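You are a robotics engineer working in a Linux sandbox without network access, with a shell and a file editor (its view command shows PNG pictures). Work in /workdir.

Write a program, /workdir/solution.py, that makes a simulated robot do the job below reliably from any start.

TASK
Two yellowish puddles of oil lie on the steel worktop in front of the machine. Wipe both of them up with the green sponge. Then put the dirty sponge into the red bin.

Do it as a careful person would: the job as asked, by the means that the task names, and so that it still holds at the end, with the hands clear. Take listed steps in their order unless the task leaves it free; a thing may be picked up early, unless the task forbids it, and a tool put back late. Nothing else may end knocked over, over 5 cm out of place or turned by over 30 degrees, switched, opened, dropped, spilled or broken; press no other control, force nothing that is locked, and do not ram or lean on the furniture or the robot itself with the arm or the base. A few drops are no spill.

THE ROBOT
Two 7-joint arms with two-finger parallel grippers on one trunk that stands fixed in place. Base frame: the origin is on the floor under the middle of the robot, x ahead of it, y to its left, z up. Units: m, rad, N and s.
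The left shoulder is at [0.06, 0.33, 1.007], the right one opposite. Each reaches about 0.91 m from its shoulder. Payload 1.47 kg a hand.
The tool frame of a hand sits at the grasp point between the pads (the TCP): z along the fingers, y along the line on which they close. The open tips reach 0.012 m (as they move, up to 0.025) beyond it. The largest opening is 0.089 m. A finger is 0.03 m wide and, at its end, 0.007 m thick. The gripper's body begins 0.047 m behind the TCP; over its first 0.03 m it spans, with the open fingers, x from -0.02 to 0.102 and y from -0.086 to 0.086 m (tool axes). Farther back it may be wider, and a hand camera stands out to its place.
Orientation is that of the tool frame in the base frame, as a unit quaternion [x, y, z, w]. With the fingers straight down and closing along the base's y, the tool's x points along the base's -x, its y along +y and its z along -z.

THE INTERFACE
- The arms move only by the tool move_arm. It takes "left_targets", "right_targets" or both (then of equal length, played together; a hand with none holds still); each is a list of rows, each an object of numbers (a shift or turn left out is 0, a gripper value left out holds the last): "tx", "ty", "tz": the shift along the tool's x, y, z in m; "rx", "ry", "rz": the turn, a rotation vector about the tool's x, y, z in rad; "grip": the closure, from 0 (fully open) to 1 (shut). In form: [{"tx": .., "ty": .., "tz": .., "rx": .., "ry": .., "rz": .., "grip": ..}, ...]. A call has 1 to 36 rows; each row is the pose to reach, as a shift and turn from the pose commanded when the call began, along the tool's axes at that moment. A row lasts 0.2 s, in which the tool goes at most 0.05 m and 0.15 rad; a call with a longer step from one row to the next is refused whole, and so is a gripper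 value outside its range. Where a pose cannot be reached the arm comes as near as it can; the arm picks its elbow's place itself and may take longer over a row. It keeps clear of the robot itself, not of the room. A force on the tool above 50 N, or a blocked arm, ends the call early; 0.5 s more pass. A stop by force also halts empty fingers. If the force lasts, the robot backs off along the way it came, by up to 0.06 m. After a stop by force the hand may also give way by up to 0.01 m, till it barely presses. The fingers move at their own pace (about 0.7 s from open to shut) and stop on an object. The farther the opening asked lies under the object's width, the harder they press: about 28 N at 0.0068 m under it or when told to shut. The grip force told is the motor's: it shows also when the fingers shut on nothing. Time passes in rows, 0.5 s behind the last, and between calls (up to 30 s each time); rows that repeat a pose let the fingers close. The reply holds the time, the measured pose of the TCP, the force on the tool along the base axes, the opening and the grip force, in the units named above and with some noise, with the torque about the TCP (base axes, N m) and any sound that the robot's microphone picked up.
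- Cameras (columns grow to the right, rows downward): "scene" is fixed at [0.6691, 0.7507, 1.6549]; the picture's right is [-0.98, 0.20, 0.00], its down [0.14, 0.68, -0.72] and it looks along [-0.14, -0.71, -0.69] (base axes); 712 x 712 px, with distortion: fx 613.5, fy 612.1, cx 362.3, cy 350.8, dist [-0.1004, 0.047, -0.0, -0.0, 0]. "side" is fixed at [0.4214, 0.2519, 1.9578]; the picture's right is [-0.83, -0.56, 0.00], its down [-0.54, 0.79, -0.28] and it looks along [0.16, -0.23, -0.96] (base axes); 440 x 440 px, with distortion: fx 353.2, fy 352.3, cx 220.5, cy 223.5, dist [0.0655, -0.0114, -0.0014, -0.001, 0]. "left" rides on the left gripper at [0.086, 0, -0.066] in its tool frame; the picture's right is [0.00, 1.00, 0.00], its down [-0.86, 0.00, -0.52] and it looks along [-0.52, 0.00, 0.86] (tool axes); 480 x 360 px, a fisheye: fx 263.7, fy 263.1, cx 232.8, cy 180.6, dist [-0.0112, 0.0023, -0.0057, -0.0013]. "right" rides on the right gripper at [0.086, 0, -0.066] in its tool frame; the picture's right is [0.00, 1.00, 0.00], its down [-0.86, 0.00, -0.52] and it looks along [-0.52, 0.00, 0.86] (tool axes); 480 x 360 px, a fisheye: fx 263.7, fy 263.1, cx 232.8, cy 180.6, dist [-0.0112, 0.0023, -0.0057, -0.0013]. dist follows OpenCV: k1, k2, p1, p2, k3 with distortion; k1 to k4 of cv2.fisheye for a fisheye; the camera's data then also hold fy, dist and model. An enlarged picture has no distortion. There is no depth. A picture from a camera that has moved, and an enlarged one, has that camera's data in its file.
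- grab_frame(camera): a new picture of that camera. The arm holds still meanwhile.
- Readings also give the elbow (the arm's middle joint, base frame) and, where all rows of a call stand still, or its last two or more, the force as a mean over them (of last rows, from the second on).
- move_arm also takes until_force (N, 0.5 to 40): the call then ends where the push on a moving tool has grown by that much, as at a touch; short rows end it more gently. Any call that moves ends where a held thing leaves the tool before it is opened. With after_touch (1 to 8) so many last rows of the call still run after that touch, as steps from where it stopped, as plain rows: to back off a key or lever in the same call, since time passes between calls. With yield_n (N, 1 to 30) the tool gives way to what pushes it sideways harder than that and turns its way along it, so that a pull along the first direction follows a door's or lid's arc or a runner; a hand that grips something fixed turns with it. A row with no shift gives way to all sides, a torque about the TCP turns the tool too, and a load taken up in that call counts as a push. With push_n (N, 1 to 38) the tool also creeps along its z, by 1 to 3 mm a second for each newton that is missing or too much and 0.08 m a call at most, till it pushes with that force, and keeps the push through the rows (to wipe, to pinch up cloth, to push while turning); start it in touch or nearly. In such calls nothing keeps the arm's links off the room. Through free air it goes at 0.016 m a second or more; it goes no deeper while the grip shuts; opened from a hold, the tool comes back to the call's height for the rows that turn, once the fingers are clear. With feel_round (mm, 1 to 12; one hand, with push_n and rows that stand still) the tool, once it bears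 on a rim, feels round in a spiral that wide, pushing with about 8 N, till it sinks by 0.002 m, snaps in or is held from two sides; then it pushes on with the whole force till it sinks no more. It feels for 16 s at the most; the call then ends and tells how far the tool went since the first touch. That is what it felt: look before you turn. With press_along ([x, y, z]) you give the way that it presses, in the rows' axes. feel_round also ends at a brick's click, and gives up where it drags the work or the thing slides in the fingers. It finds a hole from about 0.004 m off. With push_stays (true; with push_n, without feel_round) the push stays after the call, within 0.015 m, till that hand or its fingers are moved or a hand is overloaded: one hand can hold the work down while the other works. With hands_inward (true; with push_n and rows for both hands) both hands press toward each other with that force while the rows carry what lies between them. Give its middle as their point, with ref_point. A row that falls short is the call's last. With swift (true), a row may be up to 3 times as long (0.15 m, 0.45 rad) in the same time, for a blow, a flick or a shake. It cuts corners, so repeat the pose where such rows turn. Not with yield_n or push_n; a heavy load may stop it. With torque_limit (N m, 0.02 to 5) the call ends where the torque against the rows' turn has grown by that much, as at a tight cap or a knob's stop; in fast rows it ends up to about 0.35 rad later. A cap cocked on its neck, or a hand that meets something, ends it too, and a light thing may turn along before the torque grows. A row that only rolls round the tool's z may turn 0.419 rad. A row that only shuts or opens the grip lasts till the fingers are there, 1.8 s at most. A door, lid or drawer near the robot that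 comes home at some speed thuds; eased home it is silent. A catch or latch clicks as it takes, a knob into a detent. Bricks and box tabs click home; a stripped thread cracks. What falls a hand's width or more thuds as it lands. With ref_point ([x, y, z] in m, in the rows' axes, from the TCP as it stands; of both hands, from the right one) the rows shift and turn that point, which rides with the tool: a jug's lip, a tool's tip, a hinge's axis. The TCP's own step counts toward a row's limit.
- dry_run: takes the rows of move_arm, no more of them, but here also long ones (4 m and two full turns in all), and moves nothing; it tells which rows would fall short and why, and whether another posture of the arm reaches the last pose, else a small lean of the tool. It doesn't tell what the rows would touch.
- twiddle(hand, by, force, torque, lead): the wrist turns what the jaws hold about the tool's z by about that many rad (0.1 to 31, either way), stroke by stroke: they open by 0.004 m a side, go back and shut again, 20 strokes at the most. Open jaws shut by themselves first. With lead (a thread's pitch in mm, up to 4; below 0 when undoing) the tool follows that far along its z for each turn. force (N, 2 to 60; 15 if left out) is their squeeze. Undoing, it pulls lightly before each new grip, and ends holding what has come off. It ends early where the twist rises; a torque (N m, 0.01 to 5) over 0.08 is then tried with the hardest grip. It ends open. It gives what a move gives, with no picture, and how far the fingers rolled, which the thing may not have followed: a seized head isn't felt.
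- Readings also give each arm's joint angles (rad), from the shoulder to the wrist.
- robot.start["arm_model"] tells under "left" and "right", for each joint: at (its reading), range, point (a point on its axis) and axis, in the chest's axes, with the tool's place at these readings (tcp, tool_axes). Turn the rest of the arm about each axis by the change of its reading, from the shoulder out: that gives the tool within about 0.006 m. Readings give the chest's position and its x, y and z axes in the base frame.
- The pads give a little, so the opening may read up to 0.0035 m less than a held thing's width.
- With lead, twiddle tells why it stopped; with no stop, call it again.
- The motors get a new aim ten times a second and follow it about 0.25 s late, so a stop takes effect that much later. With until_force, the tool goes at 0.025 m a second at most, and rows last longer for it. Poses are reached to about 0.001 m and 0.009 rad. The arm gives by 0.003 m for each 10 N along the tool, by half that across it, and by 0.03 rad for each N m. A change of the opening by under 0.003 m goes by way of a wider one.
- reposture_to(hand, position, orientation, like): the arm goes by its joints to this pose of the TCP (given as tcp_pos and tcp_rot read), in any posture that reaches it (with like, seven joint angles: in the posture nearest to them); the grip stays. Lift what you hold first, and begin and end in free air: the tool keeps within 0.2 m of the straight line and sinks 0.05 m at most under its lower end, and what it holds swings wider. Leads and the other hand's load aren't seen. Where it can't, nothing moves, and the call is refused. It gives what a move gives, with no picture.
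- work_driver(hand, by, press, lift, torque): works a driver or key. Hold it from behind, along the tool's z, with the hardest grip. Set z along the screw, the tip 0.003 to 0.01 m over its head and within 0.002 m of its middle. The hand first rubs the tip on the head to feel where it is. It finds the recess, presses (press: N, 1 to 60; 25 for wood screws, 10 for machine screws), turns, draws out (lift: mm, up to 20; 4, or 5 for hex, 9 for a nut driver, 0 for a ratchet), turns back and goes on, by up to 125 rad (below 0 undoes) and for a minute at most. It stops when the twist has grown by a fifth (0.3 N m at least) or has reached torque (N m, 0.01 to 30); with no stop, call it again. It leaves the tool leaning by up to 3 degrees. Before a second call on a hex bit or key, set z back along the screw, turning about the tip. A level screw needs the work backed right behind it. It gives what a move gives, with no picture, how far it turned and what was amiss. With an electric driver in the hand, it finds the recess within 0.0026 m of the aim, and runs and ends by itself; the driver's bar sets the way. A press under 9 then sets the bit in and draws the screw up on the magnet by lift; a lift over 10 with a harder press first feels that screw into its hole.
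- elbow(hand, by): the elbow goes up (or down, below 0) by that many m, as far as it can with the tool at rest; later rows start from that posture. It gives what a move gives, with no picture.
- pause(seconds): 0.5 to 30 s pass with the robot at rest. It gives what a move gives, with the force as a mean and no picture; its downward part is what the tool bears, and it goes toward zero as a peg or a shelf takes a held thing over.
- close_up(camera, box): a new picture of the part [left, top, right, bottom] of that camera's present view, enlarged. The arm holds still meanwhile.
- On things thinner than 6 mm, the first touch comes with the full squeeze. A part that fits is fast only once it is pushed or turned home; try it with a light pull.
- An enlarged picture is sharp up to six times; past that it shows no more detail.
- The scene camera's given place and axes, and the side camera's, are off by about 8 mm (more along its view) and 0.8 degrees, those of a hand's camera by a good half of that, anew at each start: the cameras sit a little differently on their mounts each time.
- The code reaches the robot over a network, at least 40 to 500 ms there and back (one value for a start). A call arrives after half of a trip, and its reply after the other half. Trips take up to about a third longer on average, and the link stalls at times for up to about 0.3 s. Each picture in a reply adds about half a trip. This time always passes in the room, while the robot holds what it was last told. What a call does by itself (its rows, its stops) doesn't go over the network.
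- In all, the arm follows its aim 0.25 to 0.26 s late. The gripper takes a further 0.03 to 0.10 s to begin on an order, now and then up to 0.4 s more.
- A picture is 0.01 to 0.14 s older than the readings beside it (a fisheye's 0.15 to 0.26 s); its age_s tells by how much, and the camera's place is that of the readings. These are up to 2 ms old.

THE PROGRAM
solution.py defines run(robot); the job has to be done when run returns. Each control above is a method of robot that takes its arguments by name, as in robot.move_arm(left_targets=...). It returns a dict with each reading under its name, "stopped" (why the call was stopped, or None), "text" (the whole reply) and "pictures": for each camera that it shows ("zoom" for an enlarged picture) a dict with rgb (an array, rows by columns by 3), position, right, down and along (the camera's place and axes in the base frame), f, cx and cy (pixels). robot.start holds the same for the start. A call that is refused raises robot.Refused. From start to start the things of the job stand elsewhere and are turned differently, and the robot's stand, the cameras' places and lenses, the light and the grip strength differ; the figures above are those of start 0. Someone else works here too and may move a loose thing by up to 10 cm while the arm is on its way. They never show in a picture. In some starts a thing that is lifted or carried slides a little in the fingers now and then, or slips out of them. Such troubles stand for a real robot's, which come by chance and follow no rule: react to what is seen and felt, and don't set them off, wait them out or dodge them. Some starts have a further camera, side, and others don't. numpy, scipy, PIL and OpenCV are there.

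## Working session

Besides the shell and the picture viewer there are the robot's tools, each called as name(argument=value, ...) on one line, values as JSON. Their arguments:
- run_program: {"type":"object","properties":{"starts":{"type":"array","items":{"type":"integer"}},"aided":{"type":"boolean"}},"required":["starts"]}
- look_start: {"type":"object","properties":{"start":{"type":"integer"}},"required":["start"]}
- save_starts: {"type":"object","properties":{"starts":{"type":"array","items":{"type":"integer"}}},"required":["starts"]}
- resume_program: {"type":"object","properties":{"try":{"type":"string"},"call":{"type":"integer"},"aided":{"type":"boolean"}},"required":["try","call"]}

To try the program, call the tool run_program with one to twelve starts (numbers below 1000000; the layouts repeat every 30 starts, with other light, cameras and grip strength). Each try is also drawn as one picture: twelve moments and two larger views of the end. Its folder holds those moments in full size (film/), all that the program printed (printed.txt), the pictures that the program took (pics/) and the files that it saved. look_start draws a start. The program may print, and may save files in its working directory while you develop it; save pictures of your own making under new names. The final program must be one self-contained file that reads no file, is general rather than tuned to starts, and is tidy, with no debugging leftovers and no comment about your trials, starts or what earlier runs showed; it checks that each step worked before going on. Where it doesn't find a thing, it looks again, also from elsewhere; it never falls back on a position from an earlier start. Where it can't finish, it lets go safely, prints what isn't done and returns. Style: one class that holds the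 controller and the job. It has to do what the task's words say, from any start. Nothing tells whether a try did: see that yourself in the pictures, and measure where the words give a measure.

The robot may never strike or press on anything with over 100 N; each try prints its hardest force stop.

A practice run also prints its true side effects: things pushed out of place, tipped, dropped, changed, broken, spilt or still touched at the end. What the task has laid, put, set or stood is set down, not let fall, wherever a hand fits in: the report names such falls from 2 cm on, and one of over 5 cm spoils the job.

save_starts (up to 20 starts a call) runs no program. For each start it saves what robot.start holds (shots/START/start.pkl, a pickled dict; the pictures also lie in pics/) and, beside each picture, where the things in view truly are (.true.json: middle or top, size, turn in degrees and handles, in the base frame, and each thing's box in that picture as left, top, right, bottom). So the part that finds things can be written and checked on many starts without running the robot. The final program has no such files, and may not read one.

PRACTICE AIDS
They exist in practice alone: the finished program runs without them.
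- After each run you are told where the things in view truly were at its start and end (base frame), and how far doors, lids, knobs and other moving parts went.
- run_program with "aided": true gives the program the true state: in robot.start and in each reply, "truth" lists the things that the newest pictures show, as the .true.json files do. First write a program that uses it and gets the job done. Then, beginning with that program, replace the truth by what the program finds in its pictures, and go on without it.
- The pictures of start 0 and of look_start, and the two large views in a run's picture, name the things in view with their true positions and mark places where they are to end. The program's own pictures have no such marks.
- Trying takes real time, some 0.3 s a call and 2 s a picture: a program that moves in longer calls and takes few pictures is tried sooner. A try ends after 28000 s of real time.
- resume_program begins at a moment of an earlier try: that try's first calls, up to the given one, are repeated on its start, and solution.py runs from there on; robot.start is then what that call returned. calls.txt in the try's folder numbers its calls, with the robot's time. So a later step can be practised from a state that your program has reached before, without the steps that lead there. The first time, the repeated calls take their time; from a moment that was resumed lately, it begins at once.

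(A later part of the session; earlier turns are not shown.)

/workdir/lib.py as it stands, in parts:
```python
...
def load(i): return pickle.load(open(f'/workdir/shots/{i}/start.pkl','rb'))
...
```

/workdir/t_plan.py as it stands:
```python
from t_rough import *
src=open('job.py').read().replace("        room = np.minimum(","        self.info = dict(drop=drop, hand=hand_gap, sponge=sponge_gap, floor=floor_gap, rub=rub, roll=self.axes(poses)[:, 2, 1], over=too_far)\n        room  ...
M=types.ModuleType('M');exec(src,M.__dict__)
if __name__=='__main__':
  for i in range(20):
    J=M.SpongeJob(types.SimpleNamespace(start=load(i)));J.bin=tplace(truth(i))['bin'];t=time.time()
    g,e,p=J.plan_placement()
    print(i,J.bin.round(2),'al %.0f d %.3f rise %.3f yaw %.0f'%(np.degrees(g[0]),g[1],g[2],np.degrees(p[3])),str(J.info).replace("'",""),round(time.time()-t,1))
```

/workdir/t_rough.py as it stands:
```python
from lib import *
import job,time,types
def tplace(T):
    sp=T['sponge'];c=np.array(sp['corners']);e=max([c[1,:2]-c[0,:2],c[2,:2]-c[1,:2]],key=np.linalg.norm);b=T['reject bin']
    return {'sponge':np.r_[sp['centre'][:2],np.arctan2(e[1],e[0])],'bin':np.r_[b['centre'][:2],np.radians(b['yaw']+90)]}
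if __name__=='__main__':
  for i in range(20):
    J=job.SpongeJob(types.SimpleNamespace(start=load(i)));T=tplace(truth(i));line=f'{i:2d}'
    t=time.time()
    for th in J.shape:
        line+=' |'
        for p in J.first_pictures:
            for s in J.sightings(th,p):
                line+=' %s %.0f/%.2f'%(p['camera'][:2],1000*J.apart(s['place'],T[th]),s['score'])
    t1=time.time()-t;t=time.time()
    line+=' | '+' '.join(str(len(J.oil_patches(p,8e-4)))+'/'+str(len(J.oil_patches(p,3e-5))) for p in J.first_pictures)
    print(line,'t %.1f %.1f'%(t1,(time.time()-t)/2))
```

run_program(starts=[20,21,22,23,24,25,26,28,29,777,4049,31416])

```text
start 20: the program ran to its end; ended at 155 s after 85 calls; force stops 0; side effects: none; picture: runs/014_start20/film.png
truly, at the start (base frame, m): sponge middle [0.642, 0.202, 0.836]; reject bin middle [0.709, -0.302, 0.882], turned -105.0 degrees
truly, at the end (base frame, m): sponge middle [0.71, -0.289, 0.84]; reject bin middle [0.709, -0.302, 0.882], turned -105.0 degrees
truly, parts that move: gauge plunger slides from 0 (shut) to 45 (open) mm: -0 at the start, -0 to -0 on the way, -0 at the end; reset button slides from 0 (shut) to 4 (open) mm: -0 at the start, -0 to -0 on the way, -0 at the end; cycle button slides from 0 (shut) to 4 (open) mm: -0 at the start, -0 to -0 on the way, -0 at the end; emergency stop button slides from 0 (shut) to 8 (open) mm: 0 at the start, 0 to 0 on the way, 0 at the end; fill button slides from 0 (shut) to 4 (open) mm: -0 at the start, -0 to -0 on the way, -0 at the end; dose dial turns from 0 (shut) to 90 (open) degrees: 0 at the start, 0 to 0 on the way, 0 at the end
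Done: the oil is wiped up and the sponge is in the bin.

start 21: the program ran to its end; ended at 158 s after 85 calls; force stops 0; side effects: none; picture: runs/014_start21/film.png
truly, at the start (base frame, m): sponge middle [0.639, 0.298, 0.836]; reject bin middle [0.762, -0.195, 0.882], turned -178.0 degrees
truly, at the end (base frame, m): sponge middle [0.777, -0.191, 0.84]; reject bin middle [0.762, -0.195, 0.883], turned -178.0 degrees
truly, parts that move: gauge plunger slides from 0 (shut) to 45 (open) mm: -0 at the start, -0 to -0 on the way, -0 at the end; outfeed guard slides from 0 (shut) to 380 (open) mm: 0 at the start, 0 to 0 on the way, 0 at the end; reset button slides from 0 (shut) to 4 (open) mm: -0 at the start, -0 to -0 on the way, -0 at the end; cycle button slides from 0 (shut) to 4 (open) mm: -0 at the start, -0 to -0 on the way, -0 at the end; emergency stop button slides from 0 (shut) to 8 (open) mm: 0 at the start, 0 to 0 on the way, 0 at the end; fill button slides from 0 (shut) to 4 (open) mm: -0 at the start, -0 to -0 on the way, -0 at the end; dose dial turns from 0 (shut) to 90 (open) degrees: 0 at the start, 0 to 0 on the way, 0 at the end
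Done: the oil is wiped up and the sponge is in the bin.

start 22: the program ran to its end; ended at 174 s after 85 calls; force stops 0; side effects: none; picture: runs/014_start22/film.png
truly, at the start (base frame, m): sponge middle [0.735, 0.291, 0.836]; reject bin middle [0.672, -0.445, 0.882], turned 72.0 degrees
truly, at the end (base frame, m): sponge middle [0.669, -0.429, 0.84]; reject bin middle [0.672, -0.445, 0.882], turned 72.0 degrees; red cap middle [0.611, 0.579, 0.83], turned -90.0 degrees
truly, parts that move: gauge plunger slides from 0 (shut) to 45 (open) mm: -0 at the start, -0 to -0 on the way, -0 at the end; outfeed guard slides from 0 (shut) to 380 (open) mm: 0 at the start, 0 to 0 on the way, 0 at the end; reset button slides from 0 (shut) to 4 (open) mm: -0 at the start, -0 to -0 on the way, -0 at the end; emergency stop button slides from 0 (shut) to 8 (open) mm: 0 at the start, 0 to 0 on the way, 0 at the end; cycle button slides from 0 (shut) to 4 (open) mm: -0 at the start, -0 to -0 on the way, -0 at the end; fill button slides from 0 (shut) to 4 (open) mm: -0 at the start, -0 to -0 on the way, -0 at the end; dose dial turns from 0 (shut) to 90 (open) degrees: 0 at the start, 0 to 0 on the way, 0 at the end; head up button slides from 0 (shut) to 4 (open) mm: -0 at the start, -0 to -0 on the way, -0 at the end
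Done: the oil is wiped up and the sponge is in the bin.

start 23: the program ran to its end; ended at 167 s after 85 calls; force stops 0; side effects: none; picture: runs/014_start23/film.png
truly, at the start (base frame, m): sponge middle [0.823, 0.417, 0.836]; reject bin middle [0.819, -0.245, 0.882], turned -39.0 degrees
truly, at the end (base frame, m): sponge middle [0.813, -0.261, 0.84]; reject bin middle [0.819, -0.245, 0.882], turned -39.0 degrees
truly, parts that move: gauge plunger slides from 0 (shut) to 45 (open) mm: -0 at the start, -0 to -0 on the way, -0 at the end; outfeed guard slides from 0 (shut) to 380 (open) mm: 0 at the start, 0 to 0 on the way, 0 at the end; reset button slides from 0 (shut) to 4 (open) mm: -0 at the start, -0 to -0 on the way, -0 at the end; emergency stop button slides from 0 (shut) to 8 (open) mm: 0 at the start, 0 to 0 on the way, 0 at the end; cycle button slides from 0 (shut) to 4 (open) mm: -0 at the start, -0 to -0 on the way, -0 at the end; fill button slides from 0 (shut) to 4 (open) mm: -0 at the start, -0 to -0 on the way, -0 at the end; dose dial turns from 0 (shut) to 90 (open) degrees: 0 at the start, 0 to 0 on the way, 0 at the end; head up button slides from 0 (shut) to 4 (open) mm: -0 at the start, -0 to -0 on the way, -0 at the end
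Done: the oil is wiped up and the sponge is in the bin.

start 24: the program ran to its end; ended at 175 s after 85 calls; force stops 0; side effects: none; picture: runs/014_start24/film.png
truly, at the start (base frame, m): sponge middle [0.617, 0.288, 0.836]; reject bin middle [0.78, -0.285, 0.882], turned 110.0 degrees
truly, at the end (base frame, m): sponge middle [0.771, -0.29, 0.84]; reject bin middle [0.78, -0.285, 0.882], turned 110.0 degrees; red cap middle [0.561, 0.629, 0.83], turned -90.0 degrees; gauge plunger middle [0.8, -0.5, 1.096], slid to -0.0 (shut 0.0, open 0.045)
truly, parts that move: gauge plunger slides from 0 (shut) to 45 (open) mm: -0 at the start, -0 to -0 on the way, -0 at the end; outfeed guard slides from 0 (shut) to 380 (open) mm: 0 at the start, 0 to 0 on the way, 0 at the end; reset button slides from 0 (shut) to 4 (open) mm: -0 at the start, -0 to -0 on the way, -0 at the end; cycle button slides from 0 (shut) to 4 (open) mm: -0 at the start, -0 to -0 on the way, -0 at the end; emergency stop button slides from 0 (shut) to 8 (open) mm: 0 at the start, 0 to 0 on the way, 0 at the end; fill button slides from 0 (shut) to 4 (open) mm: -0 at the start, -0 to -0 on the way, -0 at the end; dose dial turns from 0 (shut) to 90 (open) degrees: 0 at the start, 0 to 0 on the way, 0 at the end; head up button slides from 0 (shut) to 4 (open) mm: -0 at the start, -0 to -0 on the way, -0 at the end
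Done: the oil is wiped up and the sponge is in the bin.

start 25: the program ran to its end; ended at 173 s after 85 calls; force stops 0; side effects: none; picture: runs/014_start25/film.png
truly, at the start (base frame, m): sponge middle [0.721, 0.41, 0.836]; reject bin middle [0.853, -0.332, 0.882], turned -66.0 degrees; red cap middle [0.611, 0.629, 0.83], turned -90.0 degrees; red cap middle [0.611, 0.675, 0.83], turned -90.0 degrees
truly, at the end (base frame, m): sponge middle [0.852, -0.34, 0.84]; reject bin middle [0.853, -0.332, 0.882], turned -66.0 degrees
truly, parts that move: gauge plunger slides from 0 (shut) to 45 (open) mm: -0 at the start, -0 to -0 on the way, -0 at the end; outfeed guard slides from 0 (shut) to 380 (open) mm: 0 at the start, 0 to 0 on the way, 0 at the end; reset button slides from 0 (shut) to 4 (open) mm: -0 at the start, -0 to -0 on the way, -0 at the end; cycle button slides from 0 (shut) to 4 (open) mm: -0 at the start, -0 to -0 on the way, -0 at the end; emergency stop button slides from 0 (shut) to 8 (open) mm: 0 at the start, 0 to 0 on the way, 0 at the end; fill button slides from 0 (shut) to 4 (open) mm: -0 at the start, -0 to -0 on the way, -0 at the end; dose dial turns from 0 (shut) to 90 (open) degrees: 0 at the start, 0 to 0 on the way, 0 at the end; head up button slides from 0 (shut) to 4 (open) mm: -0 at the start, -0 to -0 on the way, -0 at the end
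Done: the oil is wiped up and the sponge is in the bin.

start 26: the program ran to its end; ended at 191 s after 110 calls; force stops 0; side effects: sponge was let fall 4 cm into its place; picture: runs/014_start26/film.png
truly, at the start (base frame, m): sponge middle [0.837, 0.444, 0.836]; reject bin middle [0.909, -0.272, 0.882], turned -22.0 degrees
truly, at the end (base frame, m): sponge middle [0.905, -0.292, 0.84]; reject bin middle [0.909, -0.272, 0.882], turned -22.0 degrees
truly, parts that move: gauge plunger slides from 0 (shut) to 45 (open) mm: -0 at the start, -0 to -0 on the way, -0 at the end; outfeed guard slides from 0 (shut) to 380 (open) mm: 0 at the start, 0 to 0 on the way, 0 at the end; reset button slides from 0 (shut) to 4 (open) mm: -0 at the start, -0 to -0 on the way, -0 at the end; cycle button slides from 0 (shut) to 4 (open) mm: -0 at the start, -0 to -0 on the way, -0 at the end; emergency stop button slides from 0 (shut) to 8 (open) mm: 0 at the start, 0 to 0 on the way, 0 at the end; fill button slides from 0 (shut) to 4 (open) mm: -0 at the start, -0 to -0 on the way, -0 at the end; dose dial turns from 0 (shut) to 90 (open) degrees: 0 at the start, 0 to 0 on the way, 0 at the end; head up button slides from 0 (shut) to 4 (open) mm: -0 at the start, -0 to -0 on the way, -0 at the end
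Done: the oil is wiped up and the sponge is in the bin.

start 28: the program ran to its end; ended at 157 s after 85 calls; force stops 0; side effects: none; picture: runs/014_start28/film.png
truly, at the start (base frame, m): sponge middle [0.683, 0.26, 0.836]; reject bin middle [0.657, -0.359, 0.882], turned -11.0 degrees; red cap middle [0.611, 0.579, 0.83], turned -90.0 degrees; red cap middle [0.611, 0.625, 0.83], turned -90.0 degrees; red cap middle [0.611, 0.671, 0.83], turned -90.0 degrees; cap tray middle [0.635, 0.625, 0.829], turned -90.0 degrees; red cap middle [0.658, 0.605, 0.83], turned -90.0 degrees; red cap middle [0.658, 0.651, 0.83], turned -90.0 degrees
truly, at the end (base frame, m): sponge middle [0.671, -0.364, 0.84]; reject bin middle [0.657, -0.359, 0.882], turned -11.0 degrees; red cap middle [0.611, 0.579, 0.83], turned -90.0 degrees
truly, parts that move: gauge plunger slides from 0 (shut) to 45 (open) mm: -0 at the start, -0 to -0 on the way, -0 at the end; outfeed guard slides from 0 (shut) to 380 (open) mm: 0 at the start, 0 to 0 on the way, 0 at the end; reset button slides from 0 (shut) to 4 (open) mm: -0 at the start, -0 to -0 on the way, -0 at the end; cycle button slides from 0 (shut) to 4 (open) mm: -0 at the start, -0 to -0 on the way, -0 at the end; emergency stop button slides from 0 (shut) to 8 (open) mm: 0 at the start, 0 to 0 on the way, 0 at the end; fill button slides from 0 (shut) to 4 (open) mm: -0 at the start, -0 to -0 on the way, -0 at the end; dose dial turns from 0 (shut) to 90 (open) degrees: 0 at the start, 0 to 0 on the way, 0 at the end
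Done: the oil is wiped up and the sponge is in the bin.

start 29: the program ran to its end; ended at 155 s after 85 calls; force stops 0; side effects: none; picture: runs/014_start29/film.png
truly, at the start (base frame, m): sponge middle [0.59, 0.419, 0.836]; reject bin middle [0.634, -0.242, 0.882], turned -119.0 degrees
truly, at the end (base frame, m): sponge middle [0.647, -0.232, 0.84]; reject bin middle [0.634, -0.242, 0.882], turned -119.0 degrees; gauge plunger middle [0.8, -0.45, 1.096], slid to -0.0 (shut 0.0, open 0.045)
truly, parts that move: gauge plunger slides from 0 (shut) to 45 (open) mm: -0 at the start, -0 to -0 on the way, -0 at the end; outfeed guard slides from 0 (shut) to 380 (open) mm: 0 at the start, 0 to 0 on the way, 0 at the end; reset button slides from 0 (shut) to 4 (open) mm: -0 at the start, -0 to -0 on the way, -0 at the end; cycle button slides from 0 (shut) to 4 (open) mm: -0 at the start, -0 to -0 on the way, -0 at the end; emergency stop button slides from 0 (shut) to 8 (open) mm: 0 at the start, 0 to 0 on the way, 0 at the end; fill button slides from 0 (shut) to 4 (open) mm: -0 at the start, -0 to -0 on the way, -0 at the end; dose dial turns from 0 (shut) to 90 (open) degrees: 0 at the start, 0 to 0 on the way, 0 at the end; head up button slides from 0 (shut) to 4 (open) mm: -0 at the start, -0 to -0 on the way, -0 at the end
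Done: the oil is wiped up and the sponge is in the bin.

start 777: the program ran to its end; ended at 193 s after 85 calls; force stops 0; side effects: none; picture: runs/014_start777/film.png
truly, at the start (base frame, m): sponge middle [0.691, 0.207, 0.836]; reject bin middle [0.637, -0.364, 0.882], turned -33.0 degrees
truly, at the end (base frame, m): sponge middle [0.647, -0.374, 0.84]; reject bin middle [0.637, -0.364, 0.882], turned -33.0 degrees; red cap middle [0.611, 0.579, 0.83], turned -90.0 degrees
truly, parts that move: gauge plunger slides from 0 (shut) to 45 (open) mm: -0 at the start, -0 to -0 on the way, -0 at the end; reset button slides from 0 (shut) to 4 (open) mm: -0 at the start, -0 to -0 on the way, -0 at the end; emergency stop button slides from 0 (shut) to 8 (open) mm: 0 at the start, 0 to 0 on the way, 0 at the end; cycle button slides from 0 (shut) to 4 (open) mm: -0 at the start, -0 to -0 on the way, -0 at the end; fill button slides from 0 (shut) to 4 (open) mm: -0 at the start, -0 to -0 on the way, -0 at the end; dose dial turns from 0 (shut) to 90 (open) degrees: 0 at the start, 0 to 0 on the way, 0 at the end; outfeed guard slides from 0 (shut) to 380 (open) mm: 0 at the start, 0 to 0 on the way, 0 at the end
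Done: the oil is wiped up and the sponge is in the bin.

start 4049: the program ran to its end; ended at 173 s after 85 calls; force stops 0; side effects: none; picture: runs/014_start4049/film.png
truly, at the start (base frame, m): sponge middle [0.59, 0.419, 0.836]; reject bin middle [0.634, -0.242, 0.882], turned -119.0 degrees
truly, at the end (base frame, m): sponge middle [0.643, -0.232, 0.84]; reject bin middle [0.634, -0.242, 0.882], turned -119.0 degrees; gauge plunger middle [0.8, -0.45, 1.096], slid to -0.0 (shut 0.0, open 0.045)
truly, parts that move: gauge plunger slides from 0 (shut) to 45 (open) mm: -0 at the start, -0 to -0 on the way, -0 at the end; outfeed guard slides from 0 (shut) to 380 (open) mm: 0 at the start, 0 to 0 on the way, 0 at the end; reset button slides from 0 (shut) to 4 (open) mm: -0 at the start, -0 to -0 on the way, -0 at the end; cycle button slides from 0 (shut) to 4 (open) mm: -0 at the start, -0 to -0 on the way, -0 at the end; emergency stop button slides from 0 (shut) to 8 (open) mm: 0 at the start, 0 to 0 on the way, 0 at the end; fill button slides from 0 (shut) to 4 (open) mm: -0 at the start, -0 to -0 on the way, -0 at the end; dose dial turns from 0 (shut) to 90 (open) degrees: 0 at the start, 0 to 0 on the way, 0 at the end; head up button slides from 0 (shut) to 4 (open) mm: -0 at the start, -0 to -0 on the way, -0 at the end
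Done: the oil is wiped up and the sponge is in the bin.

start 31416: the program ran to its end; ended at 167 s after 85 calls; force stops 0; side effects: none; picture: runs/014_start31416/film.png
truly, at the start (base frame, m): sponge middle [0.607, 0.342, 0.836]; reject bin middle [0.614, -0.465, 0.882], turned 16.0 degrees
truly, at the end (base frame, m): sponge middle [0.628, -0.461, 0.84]; reject bin middle [0.614, -0.465, 0.882], turned 16.0 degrees; red cap middle [0.611, 0.579, 0.83], turned -90.0 degrees
truly, parts that move: gauge plunger slides from 0 (shut) to 45 (open) mm: -0 at the start, -0 to -0 on the way, -0 at the end; check scale tare button slides from 0 (shut) to 2 (open) mm: -0 at the start, -0 to -0 on the way, -0 at the end; reset button slides from 0 (shut) to 4 (open) mm: -0 at the start, -0 to -0 on the way, -0 at the end; cycle button slides from 0 (shut) to 4 (open) mm: -0 at the start, -0 to -0 on the way, -0 at the end; emergency stop button slides from 0 (shut) to 8 (open) mm: 0 at the start, 0 to 0 on the way, 0 at the end; fill button slides from 0 (shut) to 4 (open) mm: -0 at the start, -0 to -0 on the way, -0 at the end; dose dial turns from 0 (shut) to 90 (open) degrees: 0 at the start, 0 to 0 on the way, 0 at the end; head up button slides from 0 (shut) to 4 (open) mm: -0 at the start, -0 to -0 on the way, -0 at the end
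Done: the oil is wiped up and the sponge is in the bin.
```

View /workdir/runs/014_start26/film.png

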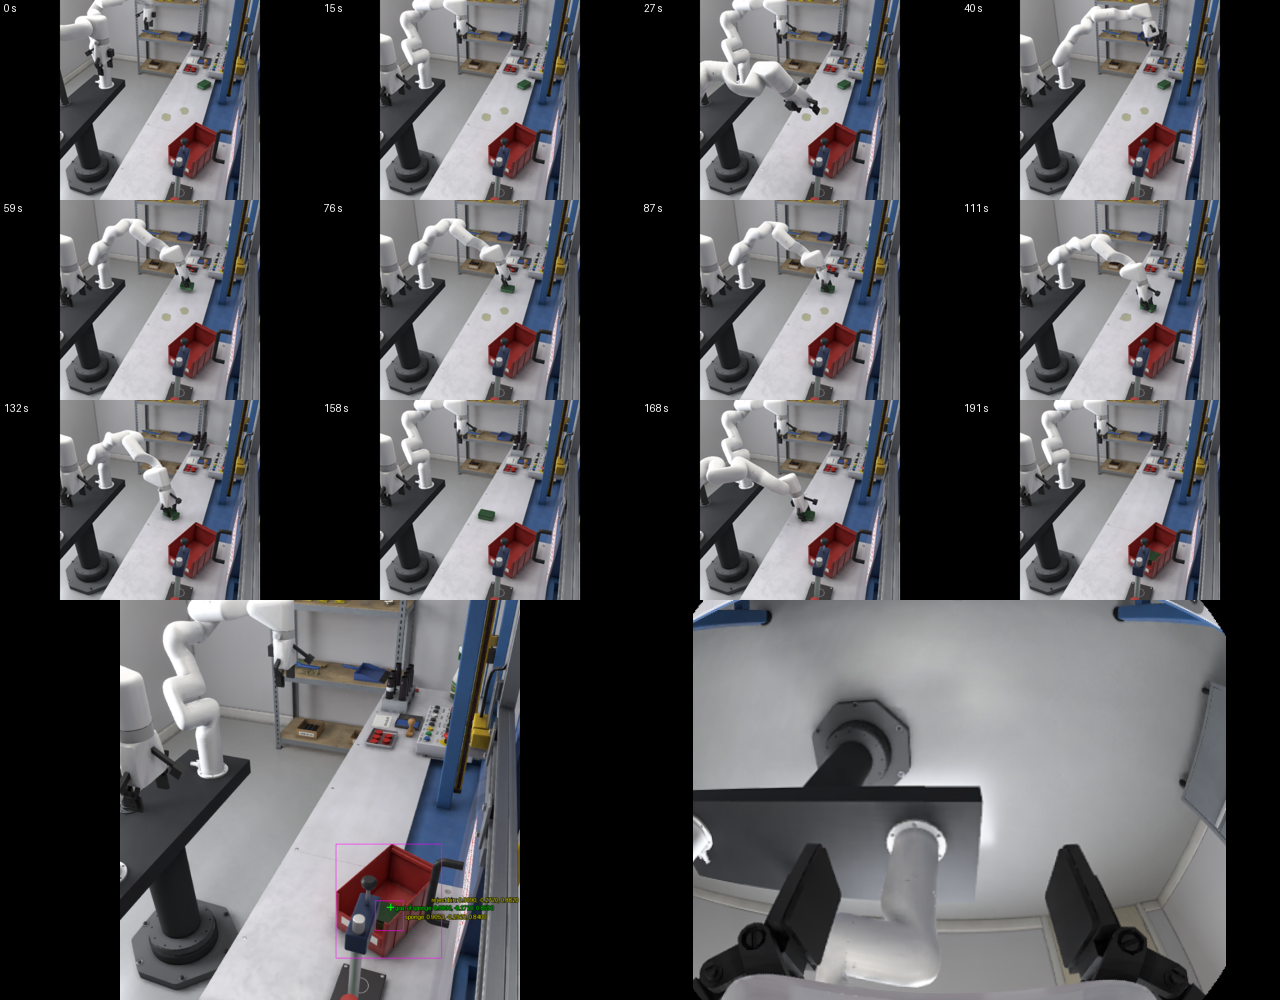

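```bash
cd /workdir && cat runs/014_start26/calls.txt && ls runs/014_start26 runs/014_start26/pics runs/014_start26/film && cat runs/014_start26/printed.txt
```

```text
1 6.1 s move_arm
2 7.3 s move_arm
3 13.1 s move_arm
4 14.5 s move_arm
5 14.6 s grab_frame
6 14.8 s grab_frame
7 18.0 s move_arm
8 18.1 s grab_frame
9 21.2 s move_arm
10 21.3 s grab_frame
11 26.6 s move_arm
12 26.7 s grab_frame
13 26.9 s grab_frame
14 27.1 s grab_frame
15 30.2 s move_arm
16 30.3 s grab_frame
17 34.0 s move_arm
18 37.0 s move_arm
19 37.1 s grab_frame
20 40.2 s move_arm
21 40.4 s grab_frame
22 45.7 s move_arm
23 45.8 s grab_frame
24 48.1 s move_arm
25 48.2 s grab_frame
26 49.5 s move_arm
27 52.6 s move_arm
28 53.6 s move_arm
29 54.8 s move_arm
30 56.2 s move_arm
31 56.3 s grab_frame
32 59.2 s move_arm
33 61.1 s move_arm
34 62.3 s move_arm
35 63.5 s move_arm
36 63.6 s grab_frame
37 65.7 s move_arm
38 67.9 s move_arm
39 69.3 s move_arm
40 70.9 s move_arm
41 72.5 s move_arm
42 74.1 s move_arm
43 75.8 s move_arm
44 76.0 s grab_frame
45 77.3 s move_arm
46 77.4 s grab_frame
47 79.6 s move_arm
48 79.7 s grab_frame
49 81.8 s move_arm
50 81.9 s grab_frame
51 83.2 s move_arm
52 86.2 s move_arm
53 87.5 s move_arm
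54 88.7 s move_arm
55 90.1 s move_arm
56 90.2 s grab_frame
57 90.3 s grab_frame
58 90.5 s grab_frame
59 92.9 s move_arm
60 95.2 s move_arm
61 100.8 s move_arm
62 105.8 s move_arm
63 110.8 s move_arm
64 112.3 s move_arm
65 112.3 s grab_frame
66 112.7 s grab_frame
67 112.9 s grab_frame
68 114.9 s move_arm
69 117.2 s move_arm
70 122.4 s move_arm
71 127.1 s move_arm
72 131.8 s move_arm
73 133.2 s move_arm
74 136.0 s move_arm
75 139.6 s move_arm
76 139.8 s grab_frame
77 144.7 s move_arm
78 147.5 s move_arm
79 149.9 s move_arm
80 151.1 s move_arm
81 152.3 s move_arm
82 152.4 s grab_frame
83 153.7 s move_arm
84 153.8 s grab_frame
85 157.5 s move_arm
86 157.6 s grab_frame
87 157.8 s grab_frame
88 161.0 s move_arm
89 161.1 s grab_frame
90 163.0 s move_arm
91 163.1 s grab_frame
92 164.4 s move_arm
93 167.8 s move_arm
94 169.2 s move_arm
95 170.4 s move_arm
96 171.8 s move_arm
97 171.9 s grab_frame
98 175.3 s move_arm
99 175.4 s grab_frame
100 175.6 s grab_frame
101 175.8 s grab_frame
102 180.9 s move_arm
103 182.1 s move_arm
104 183.3 s move_arm
105 183.4 s grab_frame
106 185.5 s move_arm
107 185.6 s grab_frame
108 187.4 s move_arm
109 187.5 s grab_frame
110 190.8 s move_arm
runs/014_start26:
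calls.txt
film
film.png
pics
printed.txt
solution.py

runs/014_start26/film:
00_0s.png
01_15s.png
02_27s.png
03_40s.png
04_59s.png
05_76s.png
06_87s.png
07_111s.png
08_132s.png
09_158s.png
10_168s.png
11_191s.png

runs/014_start26/pics:
000_left.json
000_left.png
000_right.json
000_right.png
000_scene.json
000_scene.png
000_side.json
000_side.png
007_scene.json
007_scene.png
008_side.json
008_side.png
010_right.json
010_right.png
013_right.json
013_right.png
016_right.json
016_right.png
017_scene.json
017_scene.png
018_side.json
018_side.png
020_right.json
020_right.png
024_left.json
024_left.png
027_left.json
027_left.png
030_left.json
030_left.png
032_left.json
032_left.png
039_left.json
039_left.png
045_left.json
045_left.png
055_left.json
055_left.png
058_left.json
058_left.png
060_left.json
060_left.png
063_left.json
063_left.png
070_left.json
070_left.png
071_scene.json
071_scene.png
072_side.json
072_side.png
081_left.json
081_left.png
082_scene.json
082_scene.png
083_side.json
083_side.png
095_right.json
095_right.png
102_left.json
102_left.png
104_left.json
104_left.png
107_scene.json
107_scene.png
108_side.json
108_side.png
110_right.json
110_right.png
112_right.json
112_right.png
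119_right.json
119_right.png
121_right.json
121_right.png
122_scene.json
122_scene.png
123_side.json
123_side.png
127_right.json
127_right.png
130_right.json
130_right.png
132_right.json
132_right.png
Done: the oil is wiped up and the sponge is in the bin.
```

```bash
cd /workdir && cat mont.py && P=runs/014_start26/pics && python3 mont.py m1.png 3 480 $P/010_right.png $P/013_right.png $P/016_right.png $P/121_right.png $P/127_right.png $P/130_right.png $P/132_right.png $P/122_scene.png $P/123_side.png && cat t_plan2.py && cat dev.py && cat res_head.py
```

```text
import sys,cv2,numpy as np
def mont(files,out,cols,w):
    ims=[]
    for f in files:
        im=cv2.imread(f) if isinstance(f,str) else f
        if im is None: im=np.zeros((10,10,3),np.uint8)
        ims.append(cv2.resize(im,(w,int(w*im.shape[0]/im.shape[1])),interpolation=cv2.INTER_AREA if im.shape[1]>w else cv2.INTER_CUBIC))
    h=max(i.shape[0] for i in ims)
    rows=(len(ims)+cols-1)//cols
    M=np.zeros((rows*h,cols*w,3),np.uint8)
    for k,i in enumerate(ims):
        M[k//cols*h:k//cols*h+i.shape[0],k%cols*w:k%cols*w+w]=i
    cv2.imwrite(out,M)
if __name__=='__main__':
    mont(sys.argv[4:],sys.argv[1],int(sys.argv[2]),int(sys.argv[3]))
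from t_plan import *
J=M.SpongeJob(types.SimpleNamespace(start=load(0)))
for x,y in((.86,-.18),(.86,-.33),(.86,-.47),(.89,-.25),(.92,-.25),(.5,-.5)):
    line=''
    for yaw in range(0,180,20):
        J.bin=np.array([x,y,np.radians(yaw)]);J.plan_placement();i=J.info
        line+=' %2.0f/%1.0f/%1.0f/%1.0f'%(1000*i['drop'],1000*i['hand'],1000*i['sponge'],1000*i['over'])
    print(x,y,line)


class Dev(SpongeJob):
    def __init__(self, robot):
        super().__init__(robot)
        self.n = 0
        self.true = {}

    def say(self, *a):
        with open('log.txt', 'a') as f: print('%6.1f' % self.state['time'], *a, file=f)

    def tp(self, r):
        for t in r.get('truth') or []:
            if t['name'] == 'sponge':
                c = np.array(t['corners']); e = max([c[1, :2] - c[0, :2], c[2, :2] - c[1, :2]], key=np.linalg.norm)
                self.true['sponge'] = np.r_[t['centre'][:2], np.arctan2(e[1], e[0]), t['centre'][2]]
            elif 'bin' in t['name']:
                self.true['bin'] = np.r_[t['centre'][:2], np.radians(t['yaw'] + 90), t['centre'][2]]

    def err(self, thing, p):
        t = self.true.get(thing)
        if t is None: return ''
        return 'ERR %.1f %.1f mm %.1f deg' % (*(1000 * (p[:2] - t[:2])), np.degrees(self.wrap(2 * (p[2] - t[2])) / 2))

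    def picture(self, camera):
        r = self.robot.grab_frame(camera=camera); self.tp(r); self.n += 1
        return dict(r['pictures'][camera], camera=camera, n=self.n)

    def move(self, hand, *w, **k):
        ok = super().move(hand, *w, **k); s = self.state; p = self.pose(hand)
        self.say(' move', hand[0], p.round(3).tolist(), 'off', (1000 * (p - w[-1])[:3]).round().tolist(), round(float(np.abs(p - w[-1])[3:].max()), 2), 'F', s[hand + '_ft_force'], 'w', s[hand + '_width'], s[hand + '_grasp_force'], [x for x in k if x != 'speed'] or '', (s['stopped'] or '')[:90])
        return ok

    def set_fingers(self, hand, o):
        super().set_fingers(hand, o); s = self.state
        self.say(' fingers', hand, o, s[hand + '_width'], s[hand + '_grasp_force'], s[hand + '_ft_force'], s['stopped'] or '')

    def spot(self, thing, pictures, near=None):
        s = super().spot(thing, pictures, near)
        self.say('spot', thing, pictures[0].get('n'), s and (s['place'].round(3).tolist(), round(s['score'], 2), self.err(thing, s['place'])))
        return s

    def survey(self, hand, thing, guess):
        p = super().survey(hand, thing, guess)
        self.say('SURVEY', thing, p.round(3), self.err(thing, p), 'mount', (1000 * self.mount[hand]).round(1))
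        return p

    def bin_moved(self):
        m = super().bin_moved(); self.say('bin moved', m, self.err('bin', self.bin)); return m

    def overlap_with_grip(self, hand):
        o = super().overlap_with_grip(hand); t = self.true.get('sponge')
        self.say('overlap %.2f' % o, 'pic', self.n, '' if t is None else (1000 * ((t[[0, 1, 3]] - self.pose(hand)[:3]) @ self.axes(self.pose(hand)) - self.held_sponge(self.grip).mean(0))).round())
        return o

    def sponge_is_above(self, hand, height):
        outline, green = self.green_at(hand, self.standing(self.shape["sponge"] + [0, 0, height], self.sponge))
        r = green.sum() / max(outline.sum(), 1)
        self.say('ABOVE %.3f ratio %.2f' % (height, r), 'pic', self.n)
        return r > 1

    def sponge_is_in_bin(self):
        r = super().sponge_is_in_bin(); self.say('IN BIN', r); return r

    def oil_patches(self, picture, least):
        ps = super().oil_patches(picture, least)
        self.say('oil', picture['camera'], picture.get('n'), [(p.mean(0).round(3).tolist(), len(p)) for p in ps])
        return ps

    def plan_placement(self):
        g, e, p = super().plan_placement(); self.say("PLAN", np.round(g, 3), p.round(3), 'drop %.3f' % (self.carried(p, self.held_sponge(g))[:, 2].mean() - self.top - 0.02)); return g, e, p

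    def pick(self, hand, grip):
        ok = super().pick(hand, grip); self.say('PICK', hand, ok, 'top %.4f' % self.top); return ok

    def zoom(self):
        if not self.puddles: return
        pts = np.array([[*(p + d), self.top] for p in self.puddles for d in ((-.09, -.09), (.09, .09), (-.09, .09), (.09, -.09))])
        P = [p for p in self.first_pictures if p['camera'] == 'scene'][0]
        uv = self.pixels(P, pts); c = (uv.min(0) + uv.max(0)) / 2; h = np.ptp(uv, axis=0).max() / 2
        self.robot.close_up(camera='scene', box=[int(max(c[0] - h, 0)), int(max(c[1] - h, 0)), int(min(c[0] + h, 711)), int(min(c[1] + h, 711))])

    def oil_left(self):
        self.zoom(); return super().oil_left()

    def run(self):
        super().run(); self.zoom()
        if self.puddles: self.oil_left()


def run(robot):
    Dev(robot).run()


def resumed(robot):
    class R:
        start = dict(robot.start)
        def __getattr__(s, k): return getattr(robot, k)
    r = R()
    r.start['pictures'] = {c: robot.grab_frame(camera=c)['pictures'][c] for c in ('scene', 'right', 'left')}
    J = Dev(r)
    def peek(cam='right'):
        t = robot.grab_frame(camera=cam)['truth']; t = [x for x in t if x['name'] == 'sponge'][0]; J.say('   sponge', t['centre'], t['top_z'])
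    return J, peek
```

View /workdir/m1.png

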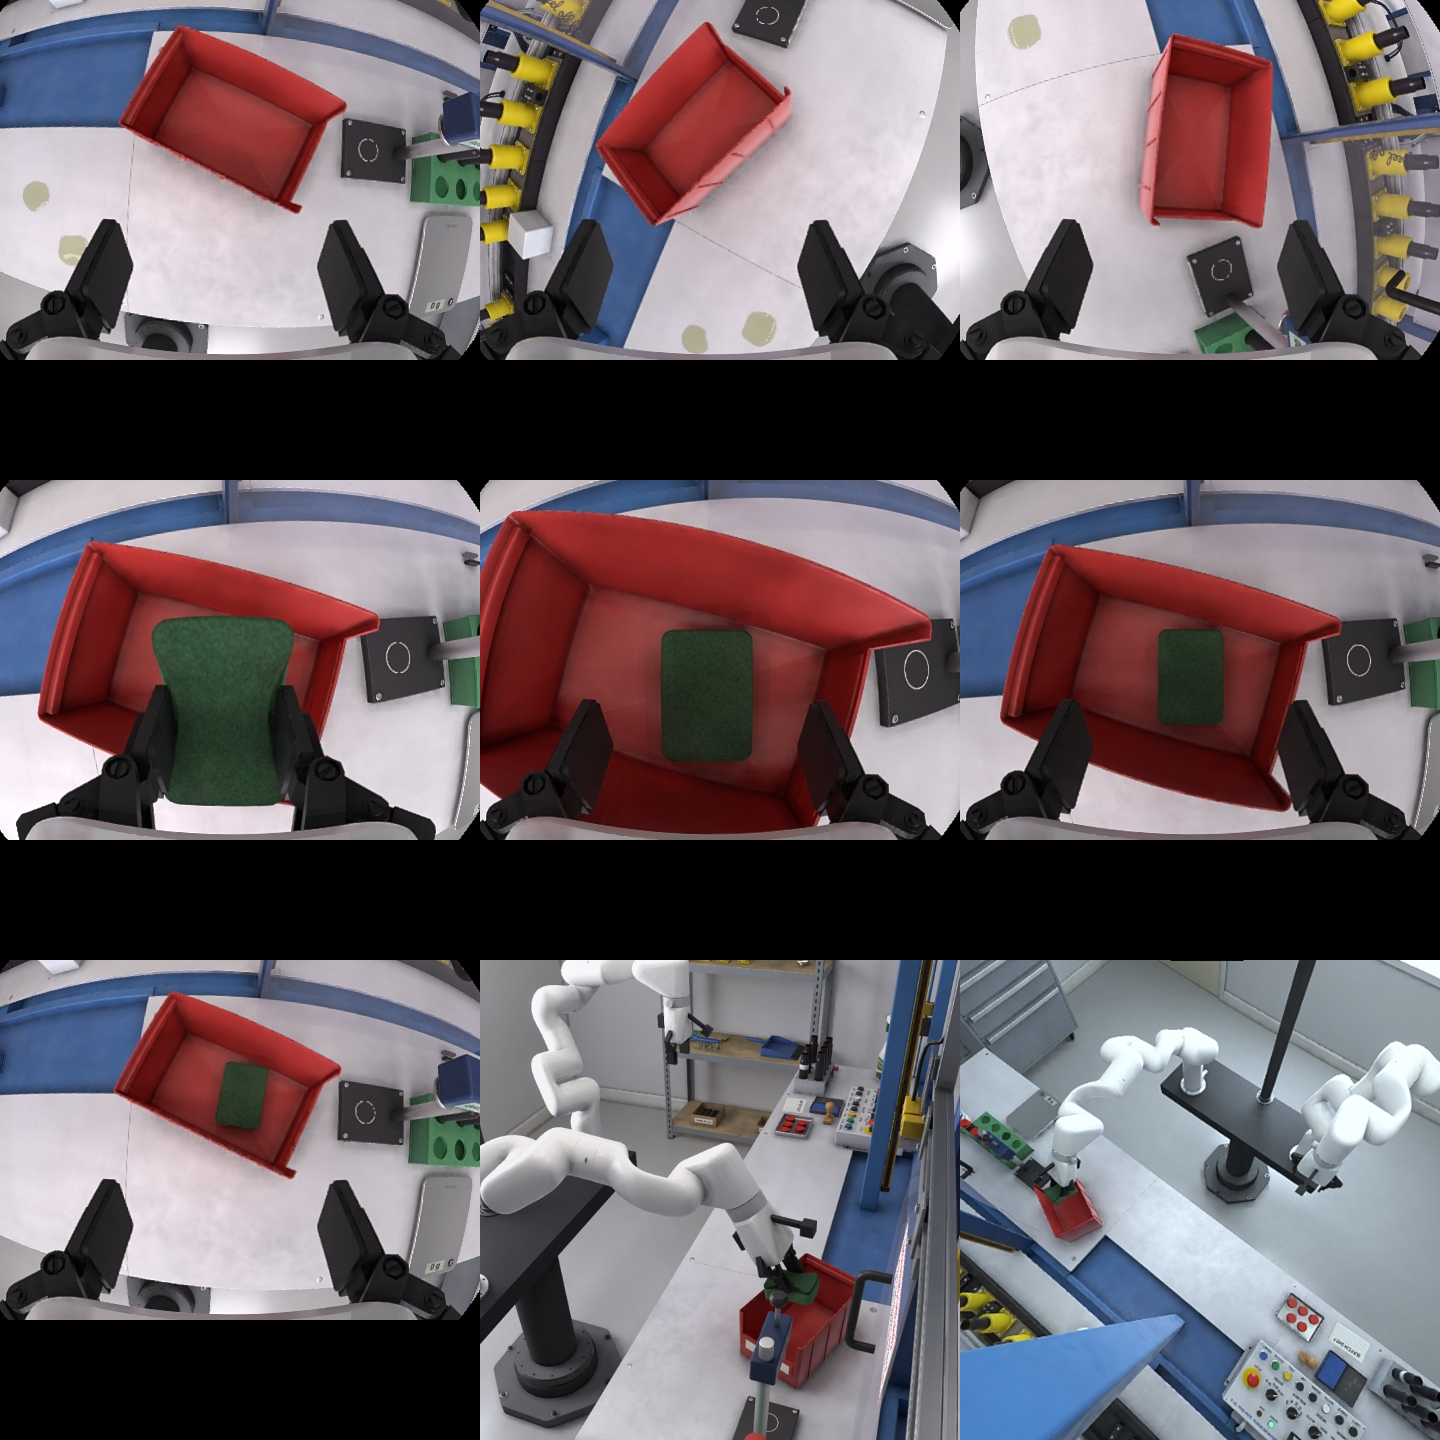

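```bash
cd /workdir && cat t_plan.py && cat lib.py | head -60 && ls shots && python3 - <<'E'
import pickle,numpy as np
s=pickle.load(open('shots/0/start.pkl','rb'))
a=s['arm_model']['right']
for k,v in a.items(): print(k,np.round(v,4).tolist())
E
```

```text
from t_rough import *
src=open('job.py').read().replace("        room = np.minimum(","        self.info = dict(drop=drop, hand=hand_gap, sponge=sponge_gap, floor=floor_gap, rub=rub, roll=self.axes(poses)[:, 2, 1], over=too_far)\n        room = np.minimum(").replace("        plan = plans[costs.argmin()]\n","        plan = plans[costs.argmin()]\n        self.info = {k: round(float(v[costs.argmin()]), 3) for k, v in self.info.items()}\n")
M=types.ModuleType('M');exec(src,M.__dict__)
if __name__=='__main__':
  for i in range(20):
    J=M.SpongeJob(types.SimpleNamespace(start=load(i)));J.bin=tplace(truth(i))['bin'];t=time.time()
    g,e,p=J.plan_placement()
    print(i,J.bin.round(2),'al %.0f d %.3f rise %.3f yaw %.0f'%(np.degrees(g[0]),g[1],g[2],np.degrees(p[3])),str(J.info).replace("'",""),round(time.time()-t,1))
import pickle,json,numpy as np,cv2
def load(i): return pickle.load(open(f'/workdir/shots/{i}/start.pkl','rb'))
def truth(i):
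    T={}
    for c in load(i)['pictures']:
        for t in json.load(open(f'/workdir/shots/{i}/pics/000_{c}.true.json'))['things']: T[t['name']]=t
    return T
def loadpic(path):
    p=json.load(open(path.replace('.png','.json')))
    p['rgb']=cv2.imread(path)[:,:,::-1].copy()
    return p
def project(p,X):
    X=np.asarray(X,float)
    d=X-np.asarray(p['position'])
    x,y,z=d@np.asarray(p['right']),d@np.asarray(p['down']),d@np.asarray(p['along'])
    k=p.get('dist')
    if p.get('model')=='fisheye':
        r=np.hypot(x,y)+1e-12;t=np.arctan2(r,z);t2=t*t
        s=t*(1+t2*(k[0]+t2*(k[1]+t2*(k[2]+t2*k[3]))))/r
        a,b=x*s,y*s
    else:
        a,b=x/z,y/z
        if k is not None:
            r2=a*a+b*b;s=1+r2*(k[0]+r2*(k[1]+r2*k[4]))
            a,b=a*s+2*k[2]*a*b+k[3]*(r2+2*a*a),b*s+k[2]*(r2+2*b*b)+2*k[3]*a*b
    return np.stack([p['cx']+p['f']*a,p['cy']+p.get('fy',p['f'])*b],-1)
def top(p,z=0.82,xr=(0.35,1.15),yr=(-0.8,0.8),res=0.002):
    xs=np.arange(xr[1],xr[0],-res);ys=np.arange(yr[1],yr[0],-res)
    G=np.stack(np.broadcast_arrays(xs[:,None],ys[None,:],z),-1)
    uv=project(p,G).astype(np.float32)
    return cv2.remap(np.ascontiguousarray(p['rgb'][:,:,::-1]),uv[...,0],uv[...,1],cv2.INTER_LINEAR)
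0
1
10
11
12
13
14
15
16
17
18
19
2
3
4
5
6
7
8
9
at [1.1341, -0.2836, -0.4367, 1.4575, -0.1286, 1.9387, -2.475]
range [[-3.0543, 3.0543], [-2.0246, 2.0595], [-3.0543, 3.0543], [-0.0524, 3.159], [-3.0543, 3.0543], [-1.6581, 3.1067], [-3.0543, 3.0543]]
point [[0.06, -0.33, 0.0], [0.06, -0.33, 0.0], [0.0253, -0.4043, 0.2813], [0.0647, -0.3723, 0.2946], [0.3001, -0.1996, 0.4898], [0.3001, -0.1996, 0.4898], [0.36, -0.1527, 0.3929]]
axis [[0.0, 0.0, 1.0], [-0.9061, 0.423, 0.0], [-0.1184, -0.2536, 0.96], [-0.6494, 0.7512, 0.1184], [0.7329, 0.5769, 0.3606], [-0.6181, 0.7861, -0.0014], [0.0016, -0.0005, -1.0]]Traceback (most recent call last):
  File "<stdin>", line 4, in <module>
    return _wrapfunc(a, 'round', decimals=decimals, out=out)
    return _wrapit(obj, method, *args, **kwds)
    result = getattr(arr, method)(*args, **kwds)
numpy._core._exceptions._UFuncOutputCastingError: Cannot cast ufunc 'multiply' output from dtype('float64') to dtype('bool') with casting rule 'same_kind'
```

save_starts(starts=[20,21,22,23,24,25,26,27,28,29,56,86,116,146])

```text
shots/20: start.pkl, pics/000_scene.true.json, pics/000_right.true.json, pics/000_left.true.json, pics/000_side.true.json
shots/21: start.pkl, pics/000_scene.true.json, pics/000_right.true.json, pics/000_left.true.json, pics/000_side.true.json
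shots/22: start.pkl, pics/000_scene.true.json, pics/000_right.true.json, pics/000_left.true.json, pics/000_side.true.json
shots/23: start.pkl, pics/000_scene.true.json, pics/000_right.true.json, pics/000_left.true.json, pics/000_side.true.json
shots/24: start.pkl, pics/000_scene.true.json, pics/000_right.true.json, pics/000_left.true.json, pics/000_side.true.json
shots/25: start.pkl, pics/000_scene.true.json, pics/000_right.true.json, pics/000_left.true.json, pics/000_side.true.json
shots/26: start.pkl, pics/000_scene.true.json, pics/000_right.true.json, pics/000_left.true.json, pics/000_side.true.json
shots/27: start.pkl, pics/000_scene.true.json, pics/000_right.true.json, pics/000_left.true.json, pics/000_side.true.json
shots/28: start.pkl, pics/000_scene.true.json, pics/000_right.true.json, pics/000_left.true.json, pics/000_side.true.json
shots/29: start.pkl, pics/000_scene.true.json, pics/000_right.true.json, pics/000_left.true.json, pics/000_side.true.json
shots/56: start.pkl, pics/000_scene.true.json, pics/000_right.true.json, pics/000_left.true.json, pics/000_side.true.json
shots/86: start.pkl, pics/000_scene.true.json, pics/000_right.true.json, pics/000_left.true.json, pics/000_side.true.json
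shots/116: start.pkl, pics/000_scene.true.json, pics/000_right.true.json, pics/000_left.true.json, pics/000_side.true.json
shots/146: start.pkl, pics/000_scene.true.json, pics/000_right.true.json, pics/000_left.true.json, pics/000_side.true.json
```

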